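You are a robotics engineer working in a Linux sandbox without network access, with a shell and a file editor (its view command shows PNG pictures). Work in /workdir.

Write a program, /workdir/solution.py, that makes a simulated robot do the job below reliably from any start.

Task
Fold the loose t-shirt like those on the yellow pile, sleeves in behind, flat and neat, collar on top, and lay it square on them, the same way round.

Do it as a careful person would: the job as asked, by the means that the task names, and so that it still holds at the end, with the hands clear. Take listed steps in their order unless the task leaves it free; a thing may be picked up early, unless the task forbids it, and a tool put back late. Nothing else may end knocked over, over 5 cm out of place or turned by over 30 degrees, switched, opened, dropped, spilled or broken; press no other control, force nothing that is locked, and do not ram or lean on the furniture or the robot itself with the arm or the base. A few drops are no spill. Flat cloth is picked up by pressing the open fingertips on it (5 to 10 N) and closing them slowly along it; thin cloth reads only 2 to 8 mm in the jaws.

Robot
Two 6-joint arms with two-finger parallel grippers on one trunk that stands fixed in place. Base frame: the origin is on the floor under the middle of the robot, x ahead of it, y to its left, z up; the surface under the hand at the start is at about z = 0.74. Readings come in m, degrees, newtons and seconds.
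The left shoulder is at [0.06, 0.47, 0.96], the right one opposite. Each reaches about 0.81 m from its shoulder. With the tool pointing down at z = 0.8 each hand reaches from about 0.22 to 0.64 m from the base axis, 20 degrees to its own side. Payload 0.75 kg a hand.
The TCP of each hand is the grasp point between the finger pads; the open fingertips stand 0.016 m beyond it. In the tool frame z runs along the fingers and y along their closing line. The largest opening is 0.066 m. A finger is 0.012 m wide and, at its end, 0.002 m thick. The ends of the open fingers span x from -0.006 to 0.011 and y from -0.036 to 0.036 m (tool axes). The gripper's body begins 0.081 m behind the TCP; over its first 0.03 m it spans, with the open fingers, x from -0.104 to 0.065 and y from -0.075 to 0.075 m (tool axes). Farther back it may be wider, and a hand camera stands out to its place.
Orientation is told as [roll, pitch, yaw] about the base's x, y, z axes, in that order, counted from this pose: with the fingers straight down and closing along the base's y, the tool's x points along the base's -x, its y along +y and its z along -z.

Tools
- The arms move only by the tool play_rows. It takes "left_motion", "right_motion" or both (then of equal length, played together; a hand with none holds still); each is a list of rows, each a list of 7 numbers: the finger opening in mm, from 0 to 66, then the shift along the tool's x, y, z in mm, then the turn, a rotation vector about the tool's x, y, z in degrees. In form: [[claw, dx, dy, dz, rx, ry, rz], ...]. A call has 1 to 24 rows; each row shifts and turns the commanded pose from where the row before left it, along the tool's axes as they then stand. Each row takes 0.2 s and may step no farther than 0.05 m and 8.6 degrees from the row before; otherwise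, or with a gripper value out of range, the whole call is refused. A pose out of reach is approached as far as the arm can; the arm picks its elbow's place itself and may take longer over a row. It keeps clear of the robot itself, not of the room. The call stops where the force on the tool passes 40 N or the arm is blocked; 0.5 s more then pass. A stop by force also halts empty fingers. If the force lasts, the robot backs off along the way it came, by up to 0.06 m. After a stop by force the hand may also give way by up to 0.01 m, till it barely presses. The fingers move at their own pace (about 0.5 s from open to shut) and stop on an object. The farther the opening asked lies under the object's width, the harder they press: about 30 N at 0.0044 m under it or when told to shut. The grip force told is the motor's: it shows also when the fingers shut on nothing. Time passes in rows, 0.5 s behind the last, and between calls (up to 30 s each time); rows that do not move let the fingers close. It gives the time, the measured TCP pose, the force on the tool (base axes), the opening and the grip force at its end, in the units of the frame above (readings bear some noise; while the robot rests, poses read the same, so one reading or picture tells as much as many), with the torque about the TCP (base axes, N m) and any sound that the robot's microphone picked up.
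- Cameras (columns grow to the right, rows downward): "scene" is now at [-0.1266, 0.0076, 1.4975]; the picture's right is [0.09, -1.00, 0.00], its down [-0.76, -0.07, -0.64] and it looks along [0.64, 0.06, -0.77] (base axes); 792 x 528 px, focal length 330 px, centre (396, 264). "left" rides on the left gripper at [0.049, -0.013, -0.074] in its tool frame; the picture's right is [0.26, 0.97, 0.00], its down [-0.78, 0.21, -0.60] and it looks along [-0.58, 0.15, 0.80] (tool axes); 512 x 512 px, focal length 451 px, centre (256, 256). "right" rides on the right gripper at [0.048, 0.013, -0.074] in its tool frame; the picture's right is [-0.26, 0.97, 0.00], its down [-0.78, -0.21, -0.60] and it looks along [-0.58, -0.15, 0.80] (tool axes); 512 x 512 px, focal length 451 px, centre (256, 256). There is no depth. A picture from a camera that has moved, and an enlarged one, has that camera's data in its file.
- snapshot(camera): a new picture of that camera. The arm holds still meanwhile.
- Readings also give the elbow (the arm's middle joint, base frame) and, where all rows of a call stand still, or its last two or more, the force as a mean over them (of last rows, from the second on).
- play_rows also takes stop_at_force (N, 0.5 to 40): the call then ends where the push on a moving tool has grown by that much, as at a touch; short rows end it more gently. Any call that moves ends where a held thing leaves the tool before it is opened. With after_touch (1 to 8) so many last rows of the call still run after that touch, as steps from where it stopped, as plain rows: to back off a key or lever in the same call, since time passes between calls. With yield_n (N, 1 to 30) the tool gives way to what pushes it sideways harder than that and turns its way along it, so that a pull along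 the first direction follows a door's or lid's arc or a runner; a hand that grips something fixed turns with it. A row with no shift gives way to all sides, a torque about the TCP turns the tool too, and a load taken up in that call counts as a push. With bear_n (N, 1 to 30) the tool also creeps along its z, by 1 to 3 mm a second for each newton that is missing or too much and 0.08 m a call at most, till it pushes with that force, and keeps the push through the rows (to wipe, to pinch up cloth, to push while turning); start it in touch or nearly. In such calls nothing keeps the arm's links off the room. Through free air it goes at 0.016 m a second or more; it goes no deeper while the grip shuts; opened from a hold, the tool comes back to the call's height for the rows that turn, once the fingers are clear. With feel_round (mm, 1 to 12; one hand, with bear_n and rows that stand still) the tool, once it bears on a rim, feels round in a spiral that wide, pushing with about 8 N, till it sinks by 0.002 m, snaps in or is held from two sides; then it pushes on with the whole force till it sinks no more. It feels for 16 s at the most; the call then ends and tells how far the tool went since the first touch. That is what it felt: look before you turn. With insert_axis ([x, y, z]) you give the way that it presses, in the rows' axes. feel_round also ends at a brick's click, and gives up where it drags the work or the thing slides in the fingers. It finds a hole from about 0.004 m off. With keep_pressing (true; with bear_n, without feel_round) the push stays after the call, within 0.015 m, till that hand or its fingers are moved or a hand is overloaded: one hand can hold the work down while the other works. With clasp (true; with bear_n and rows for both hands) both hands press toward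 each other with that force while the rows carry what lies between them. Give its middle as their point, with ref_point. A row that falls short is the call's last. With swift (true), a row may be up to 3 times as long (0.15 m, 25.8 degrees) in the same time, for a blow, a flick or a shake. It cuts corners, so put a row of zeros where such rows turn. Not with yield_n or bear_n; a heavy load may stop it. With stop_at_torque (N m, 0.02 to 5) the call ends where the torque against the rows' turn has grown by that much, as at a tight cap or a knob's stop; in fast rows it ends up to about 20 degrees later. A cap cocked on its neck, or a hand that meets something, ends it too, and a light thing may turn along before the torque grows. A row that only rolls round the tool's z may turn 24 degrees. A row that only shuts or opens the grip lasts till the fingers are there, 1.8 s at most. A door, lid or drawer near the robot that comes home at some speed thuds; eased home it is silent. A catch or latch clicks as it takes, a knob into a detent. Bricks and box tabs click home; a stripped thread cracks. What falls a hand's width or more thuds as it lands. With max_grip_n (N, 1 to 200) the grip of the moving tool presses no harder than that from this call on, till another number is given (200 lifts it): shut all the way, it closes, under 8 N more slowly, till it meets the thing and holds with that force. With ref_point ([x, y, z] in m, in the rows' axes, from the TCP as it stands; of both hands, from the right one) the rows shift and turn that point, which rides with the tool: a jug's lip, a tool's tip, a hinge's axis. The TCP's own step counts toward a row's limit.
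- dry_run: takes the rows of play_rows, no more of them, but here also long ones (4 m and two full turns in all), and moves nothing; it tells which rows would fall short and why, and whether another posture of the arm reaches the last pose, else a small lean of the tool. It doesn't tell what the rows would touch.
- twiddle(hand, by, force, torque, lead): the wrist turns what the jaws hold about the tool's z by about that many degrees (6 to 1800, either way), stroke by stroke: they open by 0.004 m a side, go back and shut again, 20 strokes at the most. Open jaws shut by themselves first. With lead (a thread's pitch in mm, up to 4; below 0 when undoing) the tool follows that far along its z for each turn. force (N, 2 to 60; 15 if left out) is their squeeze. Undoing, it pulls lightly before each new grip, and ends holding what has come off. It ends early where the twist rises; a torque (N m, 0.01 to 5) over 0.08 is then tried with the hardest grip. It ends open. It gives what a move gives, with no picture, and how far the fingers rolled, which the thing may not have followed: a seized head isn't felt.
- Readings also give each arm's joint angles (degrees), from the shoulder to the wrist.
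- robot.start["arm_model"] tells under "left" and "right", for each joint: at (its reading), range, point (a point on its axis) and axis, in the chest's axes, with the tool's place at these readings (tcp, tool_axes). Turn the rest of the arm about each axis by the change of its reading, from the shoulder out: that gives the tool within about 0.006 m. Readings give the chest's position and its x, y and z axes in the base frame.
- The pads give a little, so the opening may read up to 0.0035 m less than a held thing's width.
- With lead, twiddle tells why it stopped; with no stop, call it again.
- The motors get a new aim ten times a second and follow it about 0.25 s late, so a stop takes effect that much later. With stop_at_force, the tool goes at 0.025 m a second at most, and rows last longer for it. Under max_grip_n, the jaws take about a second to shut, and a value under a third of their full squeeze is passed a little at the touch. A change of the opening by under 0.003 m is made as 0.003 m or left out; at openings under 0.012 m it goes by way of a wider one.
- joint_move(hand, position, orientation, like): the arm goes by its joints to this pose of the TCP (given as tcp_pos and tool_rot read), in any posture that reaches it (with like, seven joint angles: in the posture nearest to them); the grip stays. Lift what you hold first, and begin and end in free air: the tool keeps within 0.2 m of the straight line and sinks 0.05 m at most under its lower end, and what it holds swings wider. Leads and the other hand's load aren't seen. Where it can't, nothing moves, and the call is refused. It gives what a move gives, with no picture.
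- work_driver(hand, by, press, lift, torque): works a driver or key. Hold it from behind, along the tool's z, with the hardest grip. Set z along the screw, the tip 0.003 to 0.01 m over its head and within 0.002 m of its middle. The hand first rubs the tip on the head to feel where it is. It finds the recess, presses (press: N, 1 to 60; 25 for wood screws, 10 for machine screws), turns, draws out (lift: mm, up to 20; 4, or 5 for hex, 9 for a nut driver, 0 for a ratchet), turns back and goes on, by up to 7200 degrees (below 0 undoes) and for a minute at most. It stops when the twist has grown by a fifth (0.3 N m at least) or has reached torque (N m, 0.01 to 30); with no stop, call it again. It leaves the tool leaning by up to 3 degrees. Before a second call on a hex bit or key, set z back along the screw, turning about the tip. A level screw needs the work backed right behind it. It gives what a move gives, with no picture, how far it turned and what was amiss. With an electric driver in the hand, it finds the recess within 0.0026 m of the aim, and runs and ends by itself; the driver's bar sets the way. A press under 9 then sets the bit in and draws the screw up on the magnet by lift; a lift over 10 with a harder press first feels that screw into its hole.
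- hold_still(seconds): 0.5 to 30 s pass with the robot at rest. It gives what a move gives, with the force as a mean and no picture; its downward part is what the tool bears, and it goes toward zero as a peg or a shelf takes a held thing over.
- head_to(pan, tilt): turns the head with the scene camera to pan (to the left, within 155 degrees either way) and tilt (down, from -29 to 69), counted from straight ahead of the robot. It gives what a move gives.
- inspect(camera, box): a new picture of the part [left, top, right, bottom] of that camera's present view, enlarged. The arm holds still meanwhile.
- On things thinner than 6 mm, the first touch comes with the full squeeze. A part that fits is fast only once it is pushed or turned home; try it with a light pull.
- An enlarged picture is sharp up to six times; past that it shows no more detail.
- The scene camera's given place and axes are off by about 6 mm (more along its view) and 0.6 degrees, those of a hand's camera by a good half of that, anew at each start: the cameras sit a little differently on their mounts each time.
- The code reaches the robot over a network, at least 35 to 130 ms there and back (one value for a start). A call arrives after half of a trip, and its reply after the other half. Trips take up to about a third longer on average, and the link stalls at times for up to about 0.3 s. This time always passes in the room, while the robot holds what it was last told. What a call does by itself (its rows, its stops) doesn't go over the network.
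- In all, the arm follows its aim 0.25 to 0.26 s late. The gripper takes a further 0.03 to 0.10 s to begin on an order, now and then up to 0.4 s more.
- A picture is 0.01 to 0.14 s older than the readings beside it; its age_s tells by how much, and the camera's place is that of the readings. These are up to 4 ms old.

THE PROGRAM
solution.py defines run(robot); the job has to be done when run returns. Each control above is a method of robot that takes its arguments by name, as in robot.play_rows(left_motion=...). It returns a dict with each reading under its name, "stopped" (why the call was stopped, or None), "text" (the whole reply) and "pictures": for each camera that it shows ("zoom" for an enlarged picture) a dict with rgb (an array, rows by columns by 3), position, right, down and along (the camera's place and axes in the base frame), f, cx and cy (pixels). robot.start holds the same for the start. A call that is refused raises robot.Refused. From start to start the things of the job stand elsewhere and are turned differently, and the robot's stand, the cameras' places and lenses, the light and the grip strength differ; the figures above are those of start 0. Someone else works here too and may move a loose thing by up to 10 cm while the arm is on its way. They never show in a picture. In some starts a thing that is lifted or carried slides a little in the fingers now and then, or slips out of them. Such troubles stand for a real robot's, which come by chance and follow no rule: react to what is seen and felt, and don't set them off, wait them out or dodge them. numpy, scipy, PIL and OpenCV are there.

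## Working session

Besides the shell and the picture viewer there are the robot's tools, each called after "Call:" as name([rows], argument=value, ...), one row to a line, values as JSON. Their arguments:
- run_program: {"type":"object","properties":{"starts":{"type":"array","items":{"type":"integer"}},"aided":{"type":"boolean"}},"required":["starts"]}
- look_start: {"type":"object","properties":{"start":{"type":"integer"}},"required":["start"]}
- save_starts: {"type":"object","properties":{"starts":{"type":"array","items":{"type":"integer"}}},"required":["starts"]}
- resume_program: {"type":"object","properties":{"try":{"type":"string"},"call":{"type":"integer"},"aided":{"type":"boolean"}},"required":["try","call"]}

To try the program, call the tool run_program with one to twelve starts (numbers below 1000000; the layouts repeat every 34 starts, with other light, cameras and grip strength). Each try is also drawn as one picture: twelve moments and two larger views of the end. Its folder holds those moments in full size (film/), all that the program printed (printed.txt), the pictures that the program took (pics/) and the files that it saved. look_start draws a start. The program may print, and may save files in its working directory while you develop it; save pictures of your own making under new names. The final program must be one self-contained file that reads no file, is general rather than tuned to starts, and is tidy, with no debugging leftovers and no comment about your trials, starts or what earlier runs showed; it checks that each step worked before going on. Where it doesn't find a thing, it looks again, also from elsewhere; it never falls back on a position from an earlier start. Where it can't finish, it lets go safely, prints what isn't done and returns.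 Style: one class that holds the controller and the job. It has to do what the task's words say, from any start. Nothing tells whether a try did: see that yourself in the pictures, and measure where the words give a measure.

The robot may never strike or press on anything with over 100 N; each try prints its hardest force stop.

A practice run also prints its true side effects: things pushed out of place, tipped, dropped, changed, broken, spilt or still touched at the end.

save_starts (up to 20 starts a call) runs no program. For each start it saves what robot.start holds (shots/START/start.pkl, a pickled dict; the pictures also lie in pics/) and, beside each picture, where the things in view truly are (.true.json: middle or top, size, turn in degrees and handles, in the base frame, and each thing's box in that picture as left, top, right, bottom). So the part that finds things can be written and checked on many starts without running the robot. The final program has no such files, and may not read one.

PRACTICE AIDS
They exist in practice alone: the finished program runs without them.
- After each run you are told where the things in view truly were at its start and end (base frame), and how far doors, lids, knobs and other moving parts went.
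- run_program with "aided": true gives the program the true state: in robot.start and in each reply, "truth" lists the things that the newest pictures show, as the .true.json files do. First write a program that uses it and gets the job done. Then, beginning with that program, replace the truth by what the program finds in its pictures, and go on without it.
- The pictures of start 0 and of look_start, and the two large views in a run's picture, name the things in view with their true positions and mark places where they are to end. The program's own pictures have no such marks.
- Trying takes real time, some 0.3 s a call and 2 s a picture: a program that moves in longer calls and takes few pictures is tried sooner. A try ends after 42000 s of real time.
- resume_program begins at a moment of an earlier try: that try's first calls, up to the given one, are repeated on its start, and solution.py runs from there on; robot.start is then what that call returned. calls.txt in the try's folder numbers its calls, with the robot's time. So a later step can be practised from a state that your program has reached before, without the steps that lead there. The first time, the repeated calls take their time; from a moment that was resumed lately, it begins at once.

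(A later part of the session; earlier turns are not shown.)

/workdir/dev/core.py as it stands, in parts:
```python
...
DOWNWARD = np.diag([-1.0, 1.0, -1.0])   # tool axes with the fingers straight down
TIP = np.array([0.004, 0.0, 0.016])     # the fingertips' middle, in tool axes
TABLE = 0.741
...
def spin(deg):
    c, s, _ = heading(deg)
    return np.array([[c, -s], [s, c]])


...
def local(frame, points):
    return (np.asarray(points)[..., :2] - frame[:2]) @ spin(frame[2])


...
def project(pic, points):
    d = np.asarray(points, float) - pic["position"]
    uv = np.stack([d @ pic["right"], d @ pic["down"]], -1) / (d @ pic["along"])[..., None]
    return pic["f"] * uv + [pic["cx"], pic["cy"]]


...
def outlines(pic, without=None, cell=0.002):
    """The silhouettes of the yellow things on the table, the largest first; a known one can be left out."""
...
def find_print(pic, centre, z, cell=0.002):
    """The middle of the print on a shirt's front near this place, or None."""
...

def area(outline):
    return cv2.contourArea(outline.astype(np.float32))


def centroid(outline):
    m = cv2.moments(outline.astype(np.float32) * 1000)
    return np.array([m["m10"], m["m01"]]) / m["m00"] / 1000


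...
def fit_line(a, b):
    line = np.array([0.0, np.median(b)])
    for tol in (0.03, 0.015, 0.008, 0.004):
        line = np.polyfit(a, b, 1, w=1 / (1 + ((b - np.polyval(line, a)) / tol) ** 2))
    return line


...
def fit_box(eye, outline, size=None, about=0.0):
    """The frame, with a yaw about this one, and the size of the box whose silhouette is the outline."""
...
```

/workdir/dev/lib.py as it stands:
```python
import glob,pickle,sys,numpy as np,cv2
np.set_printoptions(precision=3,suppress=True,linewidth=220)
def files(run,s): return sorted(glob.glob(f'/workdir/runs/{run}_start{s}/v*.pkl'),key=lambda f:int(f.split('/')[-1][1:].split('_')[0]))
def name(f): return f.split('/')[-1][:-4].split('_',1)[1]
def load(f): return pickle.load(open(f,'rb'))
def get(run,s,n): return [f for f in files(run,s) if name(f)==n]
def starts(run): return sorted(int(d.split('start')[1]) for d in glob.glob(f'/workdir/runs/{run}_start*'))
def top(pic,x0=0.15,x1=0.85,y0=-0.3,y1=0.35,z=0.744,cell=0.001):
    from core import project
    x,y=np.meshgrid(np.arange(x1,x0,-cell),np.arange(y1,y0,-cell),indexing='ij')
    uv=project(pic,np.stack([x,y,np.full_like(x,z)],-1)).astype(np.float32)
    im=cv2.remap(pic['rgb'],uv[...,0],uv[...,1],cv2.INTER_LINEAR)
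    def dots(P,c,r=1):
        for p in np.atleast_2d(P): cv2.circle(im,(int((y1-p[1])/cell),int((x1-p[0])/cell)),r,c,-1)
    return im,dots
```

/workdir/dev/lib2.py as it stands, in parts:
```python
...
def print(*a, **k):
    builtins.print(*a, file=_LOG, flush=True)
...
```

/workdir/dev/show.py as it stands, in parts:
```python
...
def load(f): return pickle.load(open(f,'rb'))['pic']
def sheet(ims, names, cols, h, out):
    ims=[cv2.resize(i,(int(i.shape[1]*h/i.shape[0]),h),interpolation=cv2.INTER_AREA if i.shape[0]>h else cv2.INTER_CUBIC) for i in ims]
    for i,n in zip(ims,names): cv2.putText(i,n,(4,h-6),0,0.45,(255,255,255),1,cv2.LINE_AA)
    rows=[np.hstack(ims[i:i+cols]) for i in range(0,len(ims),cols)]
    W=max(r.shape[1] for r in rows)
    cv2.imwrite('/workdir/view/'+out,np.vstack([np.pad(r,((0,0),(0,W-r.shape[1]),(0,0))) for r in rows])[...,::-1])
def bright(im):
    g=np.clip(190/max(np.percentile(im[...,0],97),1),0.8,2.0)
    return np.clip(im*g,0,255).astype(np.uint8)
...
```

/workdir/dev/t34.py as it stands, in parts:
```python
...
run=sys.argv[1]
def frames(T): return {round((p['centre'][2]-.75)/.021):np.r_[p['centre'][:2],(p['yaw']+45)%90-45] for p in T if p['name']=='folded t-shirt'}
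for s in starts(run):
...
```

View /workdir/view/a.png

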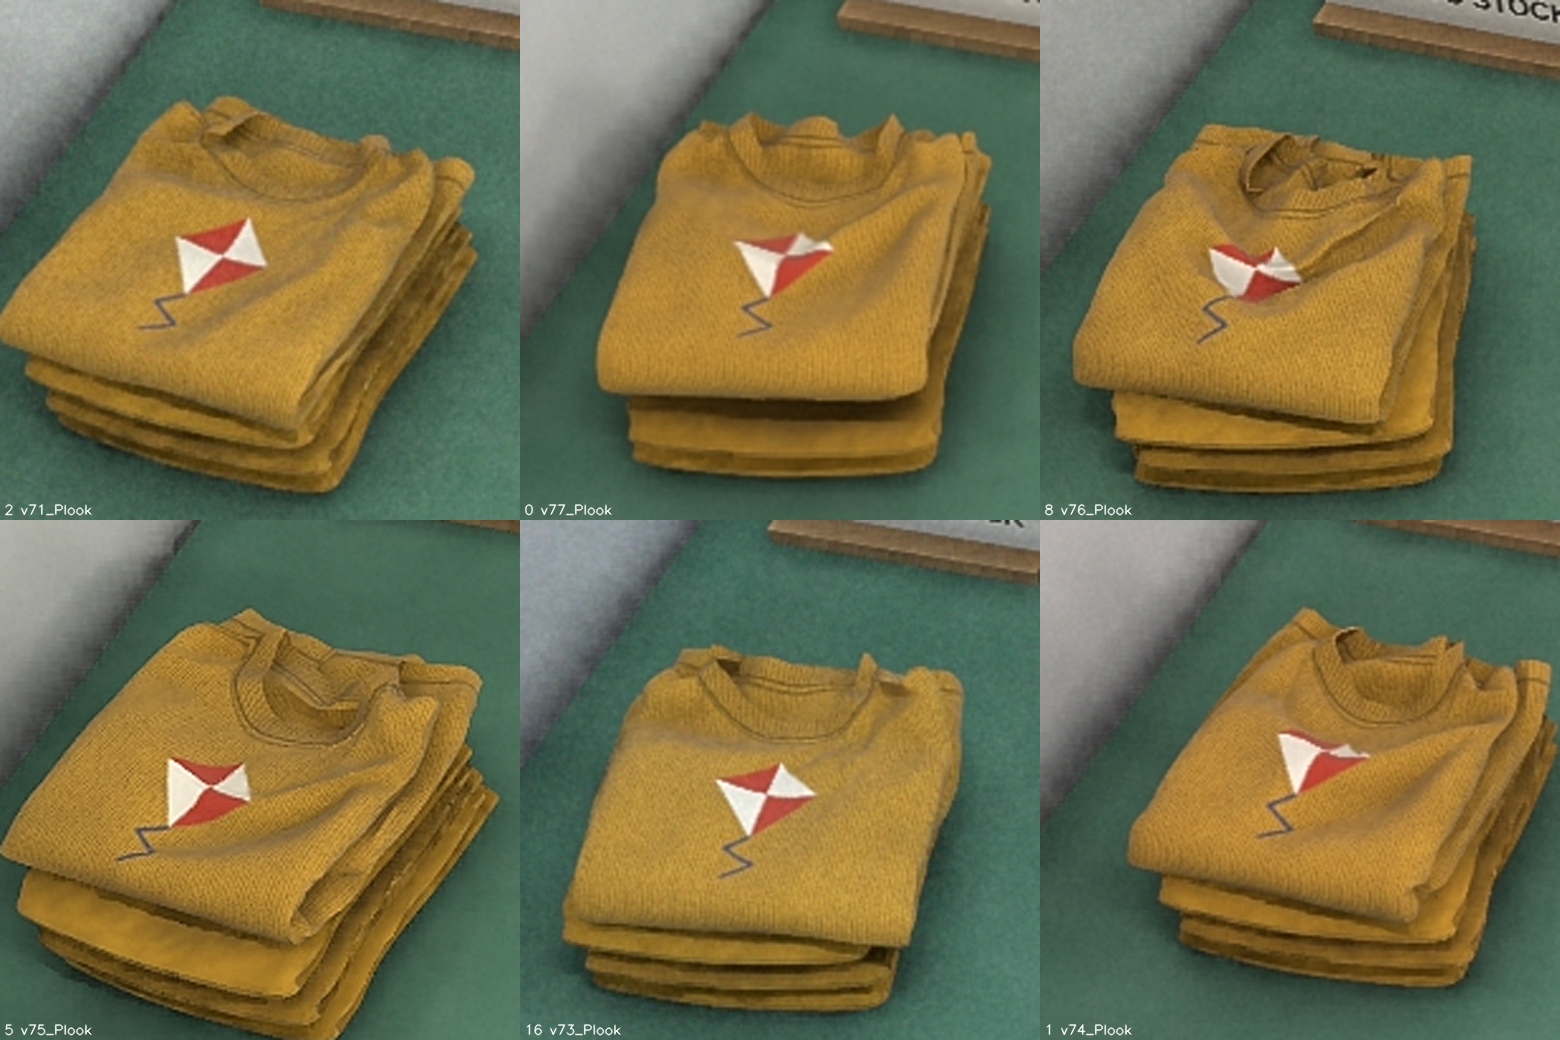

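```bash
cd /workdir/dev; sed -i '1s/.*/from show import *; from lib import *; from core import */' t36.py; python3 t36.py 015 2,0,8,16
```

```text
0 | Lhover -9 -1 read 135 seen 150 | Lheld -6 -8 read 132 seen 149 | Lhang 5 2 read 122 seen 121 | Lhang 1 27 read 121 seen 104 | Llast 0 None read 116 seen 118
1 | Lhover 2 -16 read 134 seen 152 | Lheld 11 -24 read 115 seen 133 | Lhang 10 -12 read 107 seen 115 | Lhang 15 24 read 109 seen 79 | Llast 11 22 read 105 seen 81
2 | Lhover -15 -5 read 136 seen 162 | Lheld -10 -1 read 124 seen 141 | Lhang -4 2 read 112 seen 120 | Lhang -13 29 read 113 seen 104 | Llast -19 None read 110 seen 130
3 | Lhover 2 -11 read 150 seen 161 | Lheld 1 -14 read 129 seen 143 | Lhang 9 -5 read 123 seen 125 | Lhang -4 30 read 124 seen 105 | Llast -3 24 read 116 seen 102
5 | Lhover -16 -2 read 129 seen 151 | Lheld -16 -10 read 135 seen 162 | Lhang -2 -2 read 126 seen 136 | Lhang -12 30 read 125 seen 114 | Llast -25 None read 119 seen 145
8 | Lhover -10 10 read 144 seen 150 | Lheld -17 10 read 132 seen 145 | Lhang -15 10 read 120 seen 131 | Lhang -9 10 read 118 seen 122 | Llast -10 None read 116 seen 128
9 | Lhover 11 2 read 172 seen 166 | Lheld None -4 read 147 seen 152 | Lhang 7 -4 read 136 seen 139 | Lhang -8 21 read 133 seen 126 | Llast -8 17 read 133 seen 130
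12 | Lhover -1 -11 read 137 seen 153 | Lheld 1 -14 read 127 seen 144 | Lhang 9 -9 read 120 seen 126 | Lhang -1 25 read 119 seen 103 | Llast 4 6 read 119 seen 115
14 | Lhover 2 -12 read 140 seen 154 | Lheld -2 -18 read 125 seen 148 | Lhang 11 -11 read 118 seen 124 | Lhang -2 21 read 119 seen 107 | Llast 5 29 read 117 seen 91
16 | Lhover -6 -10 read 143 seen 164 | Lheld -1 -4 read 110 seen 120 | Lhang -3 0 read 112 seen 121 | Lhang -2 10 read 113 seen 111 | Llast -1 15 read 112 seen 104
19 | Lhover -3 1 read 170 seen 176 | Lheld -3 -1 read 140 seen 147 | Lhang -9 6 read 131 seen 140 | Lhang -15 0 read 135 seen 154 | Llast -12 None read 135 seen 148
```

View /workdir/view/a.png

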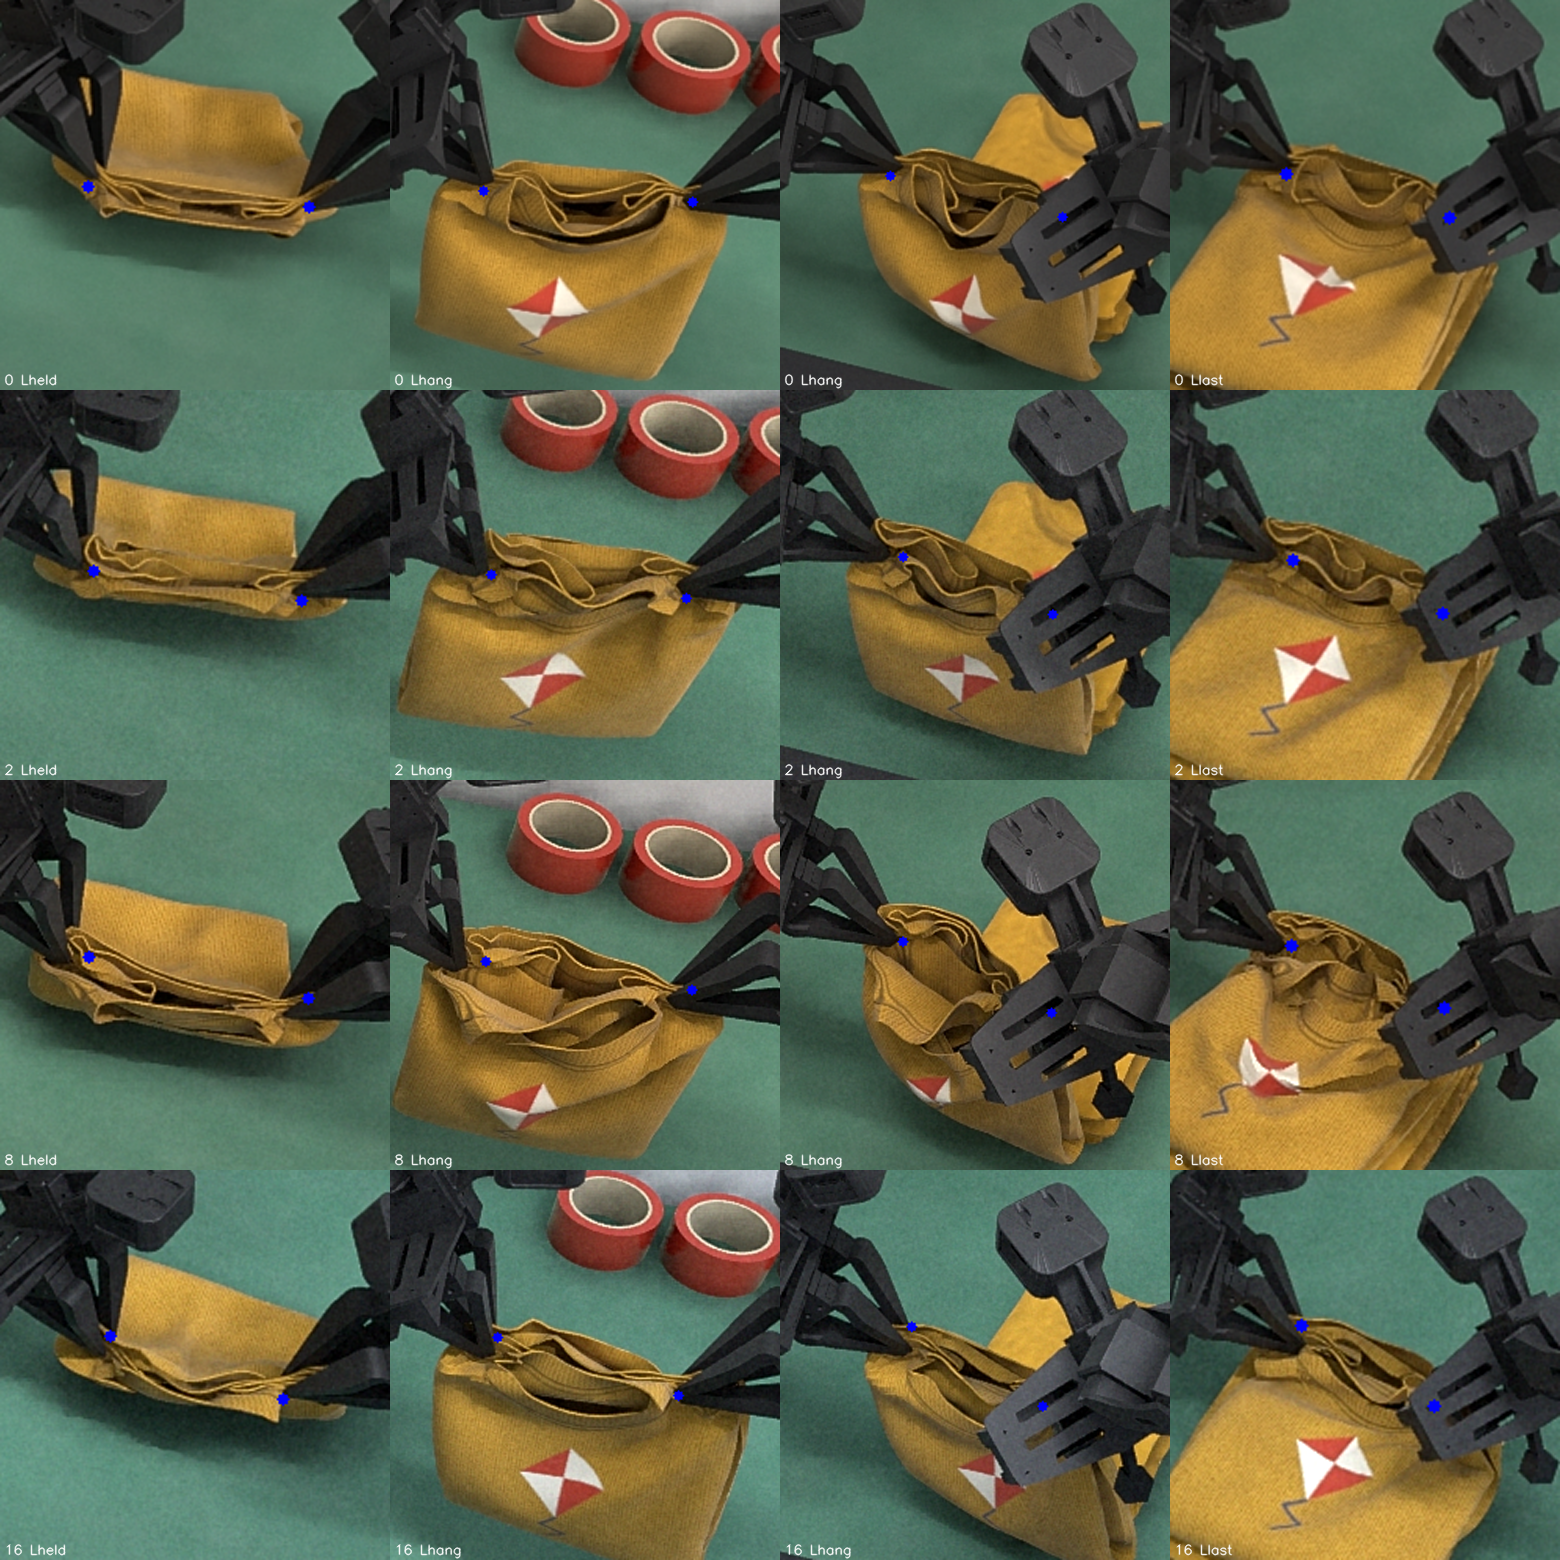

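```bash
cd /workdir/dev; cat > t37.py <<'E'
from show import *; from lib import *; from core import *
np.set_printoptions(precision=0,suppress=True,linewidth=250)
def pose(r,h):
    ax=Rotation.from_euler("xyz",r[h+"_tool_rot"],degrees=True).as_matrix()@DOWNWARD
    return r[h+'_tcp_pos']+ax@TIP,ax
def rect(pic,fr,z,u0=-.22,u1=.06,w=.16,c=.001):
    u,v=np.meshgrid(np.arange(u1,u0,-c),np.arange(w,-w,-c),indexing='ij'); P=np.stack([u,v],-1)@spin(fr[2]).T+fr[:2]
    uv=project(pic,np.dstack([P,np.full_like(u,z)])).astype(np.float32); im=bright(cv2.remap(pic['rgb'],uv[...,0],uv[...,1],cv2.INTER_LINEAR)).copy()
    cv2.line(im,(int(w/c),0),(int(w/c),999),(0,0,255),1); cv2.line(im,(0,int((u1+.11)/c)),(999,int((u1+.11)/c)),(0,0,255),1); return im
def pileframe(run,s):
    d0=load(get(run,s,'Alook')[0]); size=fit_box(d0['pic']['position'],outlines(d0['pic'])[1])[1]
    d=load(get(run,s,'Llook')[-1]); o=max(outlines(d['pic'])[:2],key=lambda c:centroid(c)[1]); return fit_box(d['pic']['position'],o,size,-12)
if __name__=='__main__':
  run=sys.argv[1]; ims=[];names=[]
  for s in map(int,sys.argv[2].split(',')):
    fr,size=pileframe(run,s); top=TABLE+size[2]
    for n,i,z in (('Lhang',1,top-.012),('Lheld',1,top+.012),('Clook',0,top+.012)):
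        ims.append(rect(load(get(run,s,n)[i])['pic'],fr,z)); names.append(f'{s} {n}')
  sheet(ims,names,6,265,'a.png')
E
python3 t37.py 015 0,1,2,3,5,8,9,12,14,16
```

```text
(no output)
```

View /workdir/view/a.png

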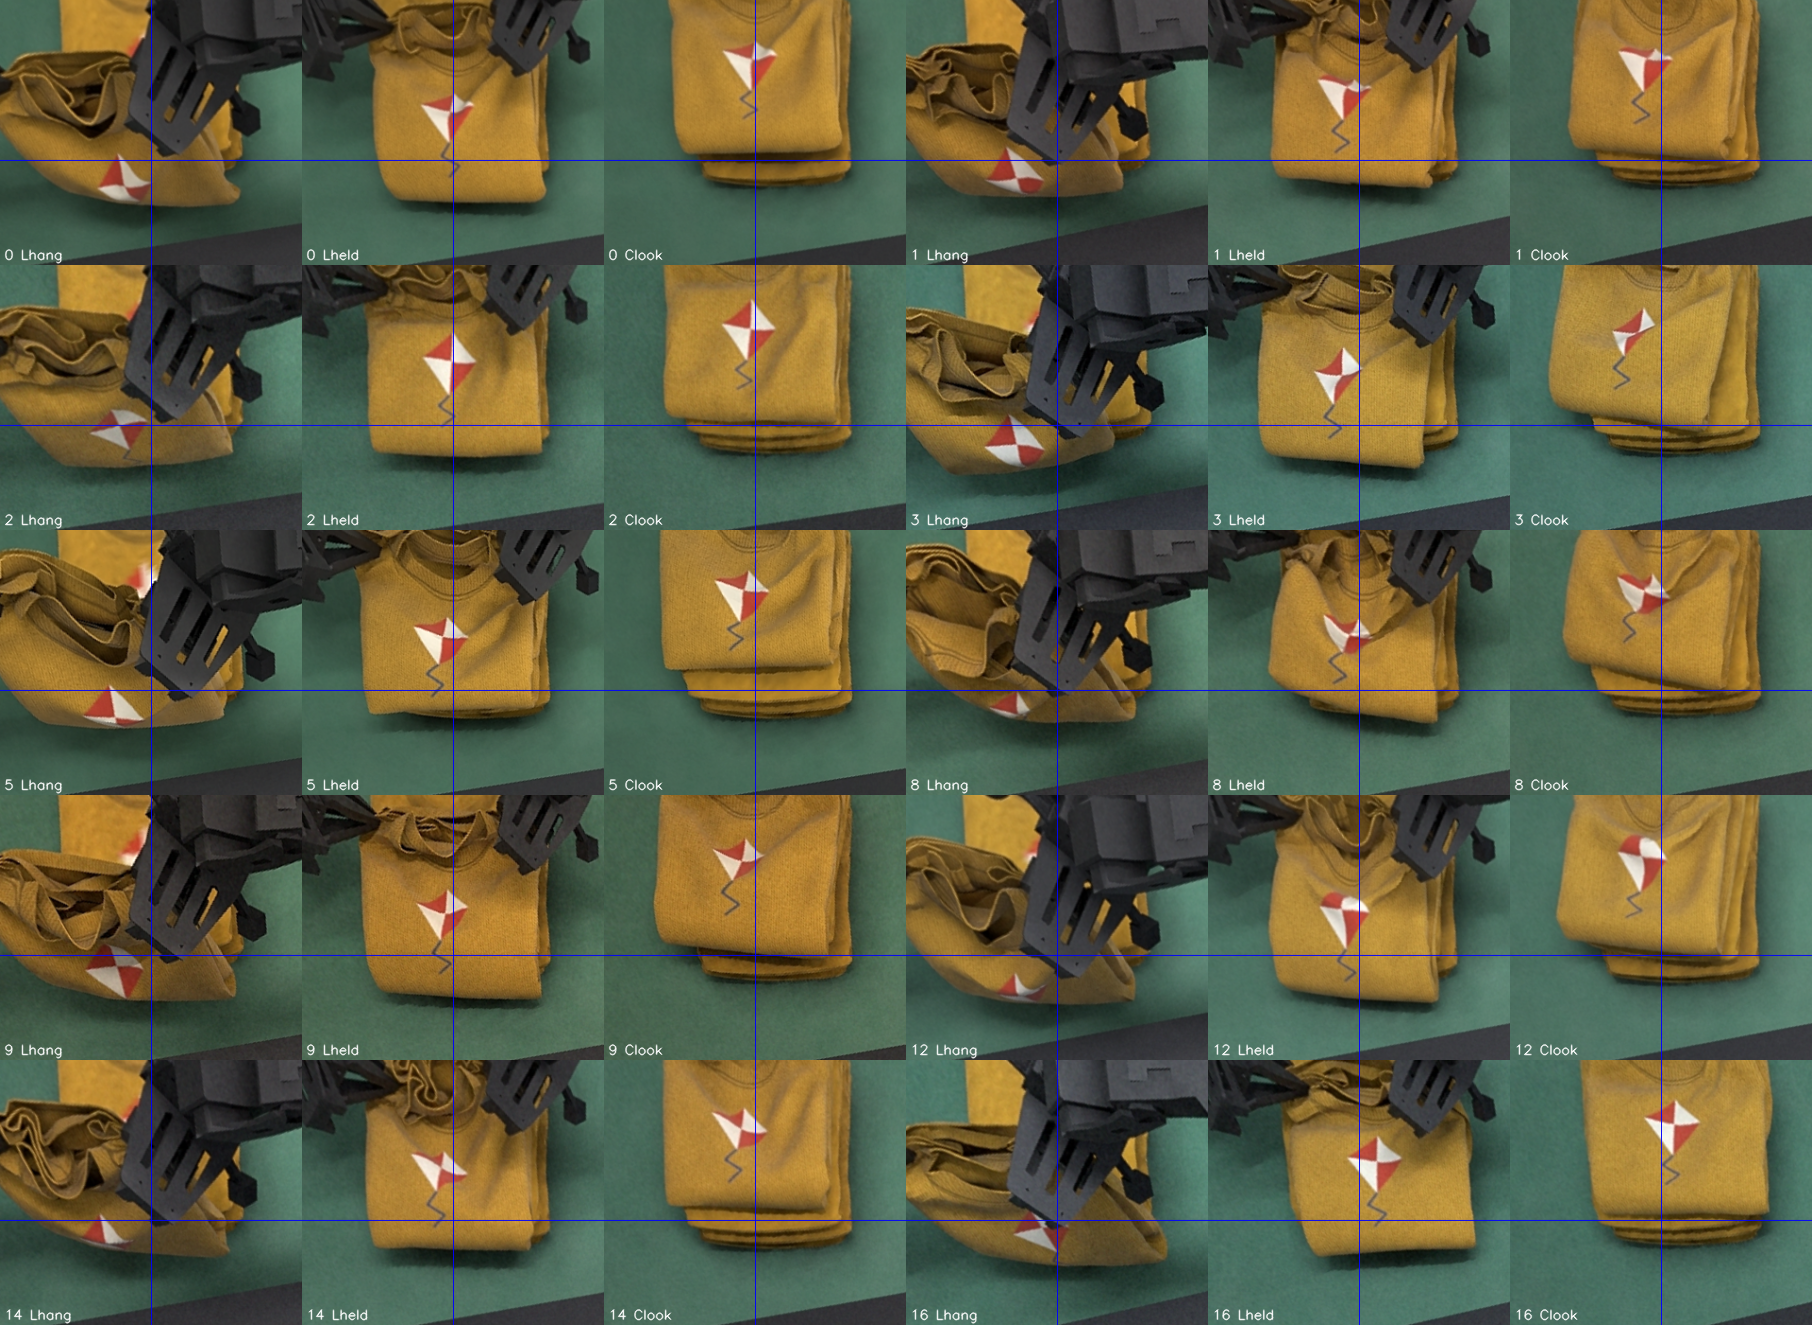

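```bash
cd /workdir/dev; python3 - <<'E'
c=open('core.py').read()
c=c.replace('''def area(outline):''','''def find_fold(pic, frame, mark, z):
    """The line u(v) of the shirt's edge below its print: where it meets a shadow or the table. Or None."""
    u, v = np.meshgrid(mark[0] - np.arange(0.04, 0.125, 0.001), mark[1] + np.r_[-60:-22:2, 22:60:2] / 1000)
    points = np.stack([u, v], -1) @ spin(frame[2]).T + frame[:2]
    uv = project(pic, np.dstack([points, np.full_like(u, z)])).astype(np.float32)
    red = cv2.remap(cv2.GaussianBlur(pic["rgb"][..., 0].astype(np.float32), (0, 0), 1.0), uv[..., 0], uv[..., 1],
                    cv2.INTER_LINEAR)
    drop = red[:, 4:] / np.maximum(red[:, :-4], 1)
    edges = (drop < 0.84) & (red[:, 4:] < 0.7 * np.median(red[:, :15], axis=1, keepdims=True))
    u, v = u[0, 2 + edges.argmax(1)][edges.any(1)], v[edges.any(1), 0]
    if len(u) < 20:
        return None
    line = fit_line(v, u)
    return line if (np.abs(np.polyval(line, v) - u) < 0.005).sum() >= 20 else None


def area(outline):''',1)
open('core.py','w').write(c)
E
cat > t38.py <<'E'
from t37 import *
run=sys.argv[1]
for s in starts(run):
    if not get(run,s,'Llast'): continue
    fr,size=pileframe(run,s); top=TABLE+size[2]; o=[s]; fs=files(run,s); k=fs.index(get(run,s,'Lhang')[-1])
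    P=[p for f in get(run,s,'Llook')[-1:]+fs[k-1:k+1] for p in load(f)['truth'] if p['name']=='folded t-shirt' and p['centre'][2]>.79 and p['centre'][1]<.3]
    tf=np.r_[P[0]['centre'][:2],(P[0]['yaw']+45)%90-45] if P else fr
    for f in [f for f in fs[k:] if name(f) in ('Lheld','Clook')]:
        d=load(f); m=find_print(d['pic'],fr,top+.03)
        L=None if m is None else find_fold(d['pic'],fr,local(fr,m),top+.012)
        t=[t for t in d['truth'] if 'loose' in t['name']][0]; C=local(tf,np.array(t['corners'])); C=C[np.argsort(C[:,0])[:2]]; T=np.polyfit(C[:,1],C[:,0],1)
        o+=['|',None if L is None else 1000*np.polyval(L,[.065,-.065]),1000*np.polyval(T,[.065,-.065])]
    print(*o)
E
python3 t38.py 015 | sed 's/\. */ /g; s/  */ /g'; python3 t38.py 014 | grep "^1 \|^14 \|^2 "| sed 's/\. */ /g; s/  */ /g'; for r in 015 014; do for s in 0 1 2 3 4 5 8 9 12 14 16 19; do echo -n "$r $s: "; grep -h "^length" ../runs/${r}_start$s/log.txt | awk '{printf "%.0f ", 1000*$NF}'; python3 t35.py $r 2>/dev/null | grep "^$s " | cut -d'|' -f2 | sed 's/\. */ /g; s/  */ /g' | tr -d '\n'; echo; done; done 2>/dev/null
```

```text
0 | [-146 -149 ] [-133 -138 ] | [-120 -120 ] [-114 -124 ] | [-97 -95 ] [-99 -98 ] | [-97 -95 ] [ -99 -104 ]
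1 | [-123 -132 ] [-125 -140 ] | [ -93 -102 ] [ -97 -114 ] | [ -93 -101 ] [ -97 -114 ]
2 | [-136 -137 ] [-132 -134 ] | [-107 -105 ] [-105 -112 ] | [-101 -100 ] [-100 -108 ]
3 | [-138 -148 ] [-132 -148 ] | [-104 -125 ] [-103 -131 ] | [ -92 -114 ] [ -92 -122 ] | [ -93 -114 ] [ -92 -123 ]
5 | [-129 -124 ] [-129 -131 ] | [-101 -95 ] [-102 -104 ] | [-84 -79 ] [-85 -88 ] | [-84 -78 ] [-84 -87 ]
8 | [-111 -138 ] [-106 -138 ] | [ -88 -115 ] [ -93 -125 ] | [ -78 -106 ] [ -82 -116 ] | [ -77 -106 ] [ -82 -115 ]
9 | [-144 -151 ] [-134 -142 ] | [-117 -128 ] [-113 -126 ] | [ -94 -108 ] [ -95 -111 ] | [ -94 -107 ] [ -95 -112 ]
12 | [-141 -154 ] [-130 -147 ] | [-116 -129 ] [-111 -133 ] | [ -93 -106 ] [ -93 -114 ] | [ -91 -106 ] [ -93 -114 ]
14 | [-132 -135 ] [-130 -131 ] | [ -99 -104 ] [-104 -114 ] | [-89 -92 ] [ -93 -103 ] | [-87 -91 ] [ -93 -101 ]
16 | [-143 -134 ] [-141 -134 ] | [-111 -107 ] [-116 -116 ] | [-99 -97 ] [-104 -105 ] | [-98 -97 ] [-104 -105 ]
19 | [-126 -128 ] [-127 -130 ] | [-101 -102 ] [-106 -110 ] | [-90 -91 ] [-94 -93 ] | [-89 -91 ] [-94 -98 ]
1 | [ -92 -116 ] [ -97 -119 ] | [-85 -99 ] [ -85 -104 ] | [-64 -79 ] [-62 -84 ]
2 | [-112 -116 ] [-101 -115 ] | [-81 -82 ] [-77 -88 ] | [-77 -75 ] [-77 -83 ]
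14 | [-105 -128 ] [-110 -132 ] | [-90 -96 ] [ -87 -102 ] | [-74 -85 ] [-71 -89 ]
015 0: 226  pre neck 212 end [202 206 ] hem [190 190 ] w 180 
015 1: 230  pre neck 210 end [201 207 ] hem [199 190 ] w 170 
015 2: 228  pre neck 212 end [203 206 ] hem [197 190 ] w 181 
015 3: 225  pre neck 211 end [200 206 ] hem [193 188 ] w 180 
015 4: 215  pre neck 201 end [201 200 ] hem [202 199 ] w 161
015 5: 229  pre neck 209 end [201 200 ] hem [199 198 ] w 181 
015 8: 225  pre neck 215 end [203 207 ] hem [191 181 ] w 188 
015 9: 231  pre neck 221 end [212 213 ] hem [191 185 ] w 182 
015 12: 226  pre neck 215 end [207 210 ] hem [202 193 ] w 172 
015 14: 225  pre neck 206 end [195 200 ] hem [197 184 ] w 178 
015 16: 225  pre neck 213 end [203 203 ] hem [198 192 ] w 189 
015 19: 231  pre neck 212 end [207 199 ] hem [206 192 ] w 179 
014 0: 224  pre neck 214 end [205 209 ] hem [193 193 ] w 172 
014 1: 228  pre neck 215 end [207 207 ] hem [197 195 ] w 181 
014 2: 227  pre neck 211 end [203 203 ] hem [198 194 ] w 180 
014 3: 227  pre neck 207 end [199 196 ] hem [195 201 ] w 179 
014 4: 227  pre neck 213 end [205 210 ] hem [197 194 ] w 169 
014 5: 
014 8: 225  pre neck 214 end [202 204 ] hem [184 183 ] w 190 
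014 9: 227  pre neck 212 end [205 203 ] hem [188 192 ] w 183 
014 12: 232  pre neck 207 end [199 198 ] hem [189 193 ] w 180 
014 14: 230  pre neck 215 end [208 206 ] hem [191 193 ] w 182 
014 16: 224  pre neck 210 end [202 202 ] hem [199 193 ] w 183 
014 19: 225  pre neck 216 end [205 210 ] hem [197 190 ] w 178
```

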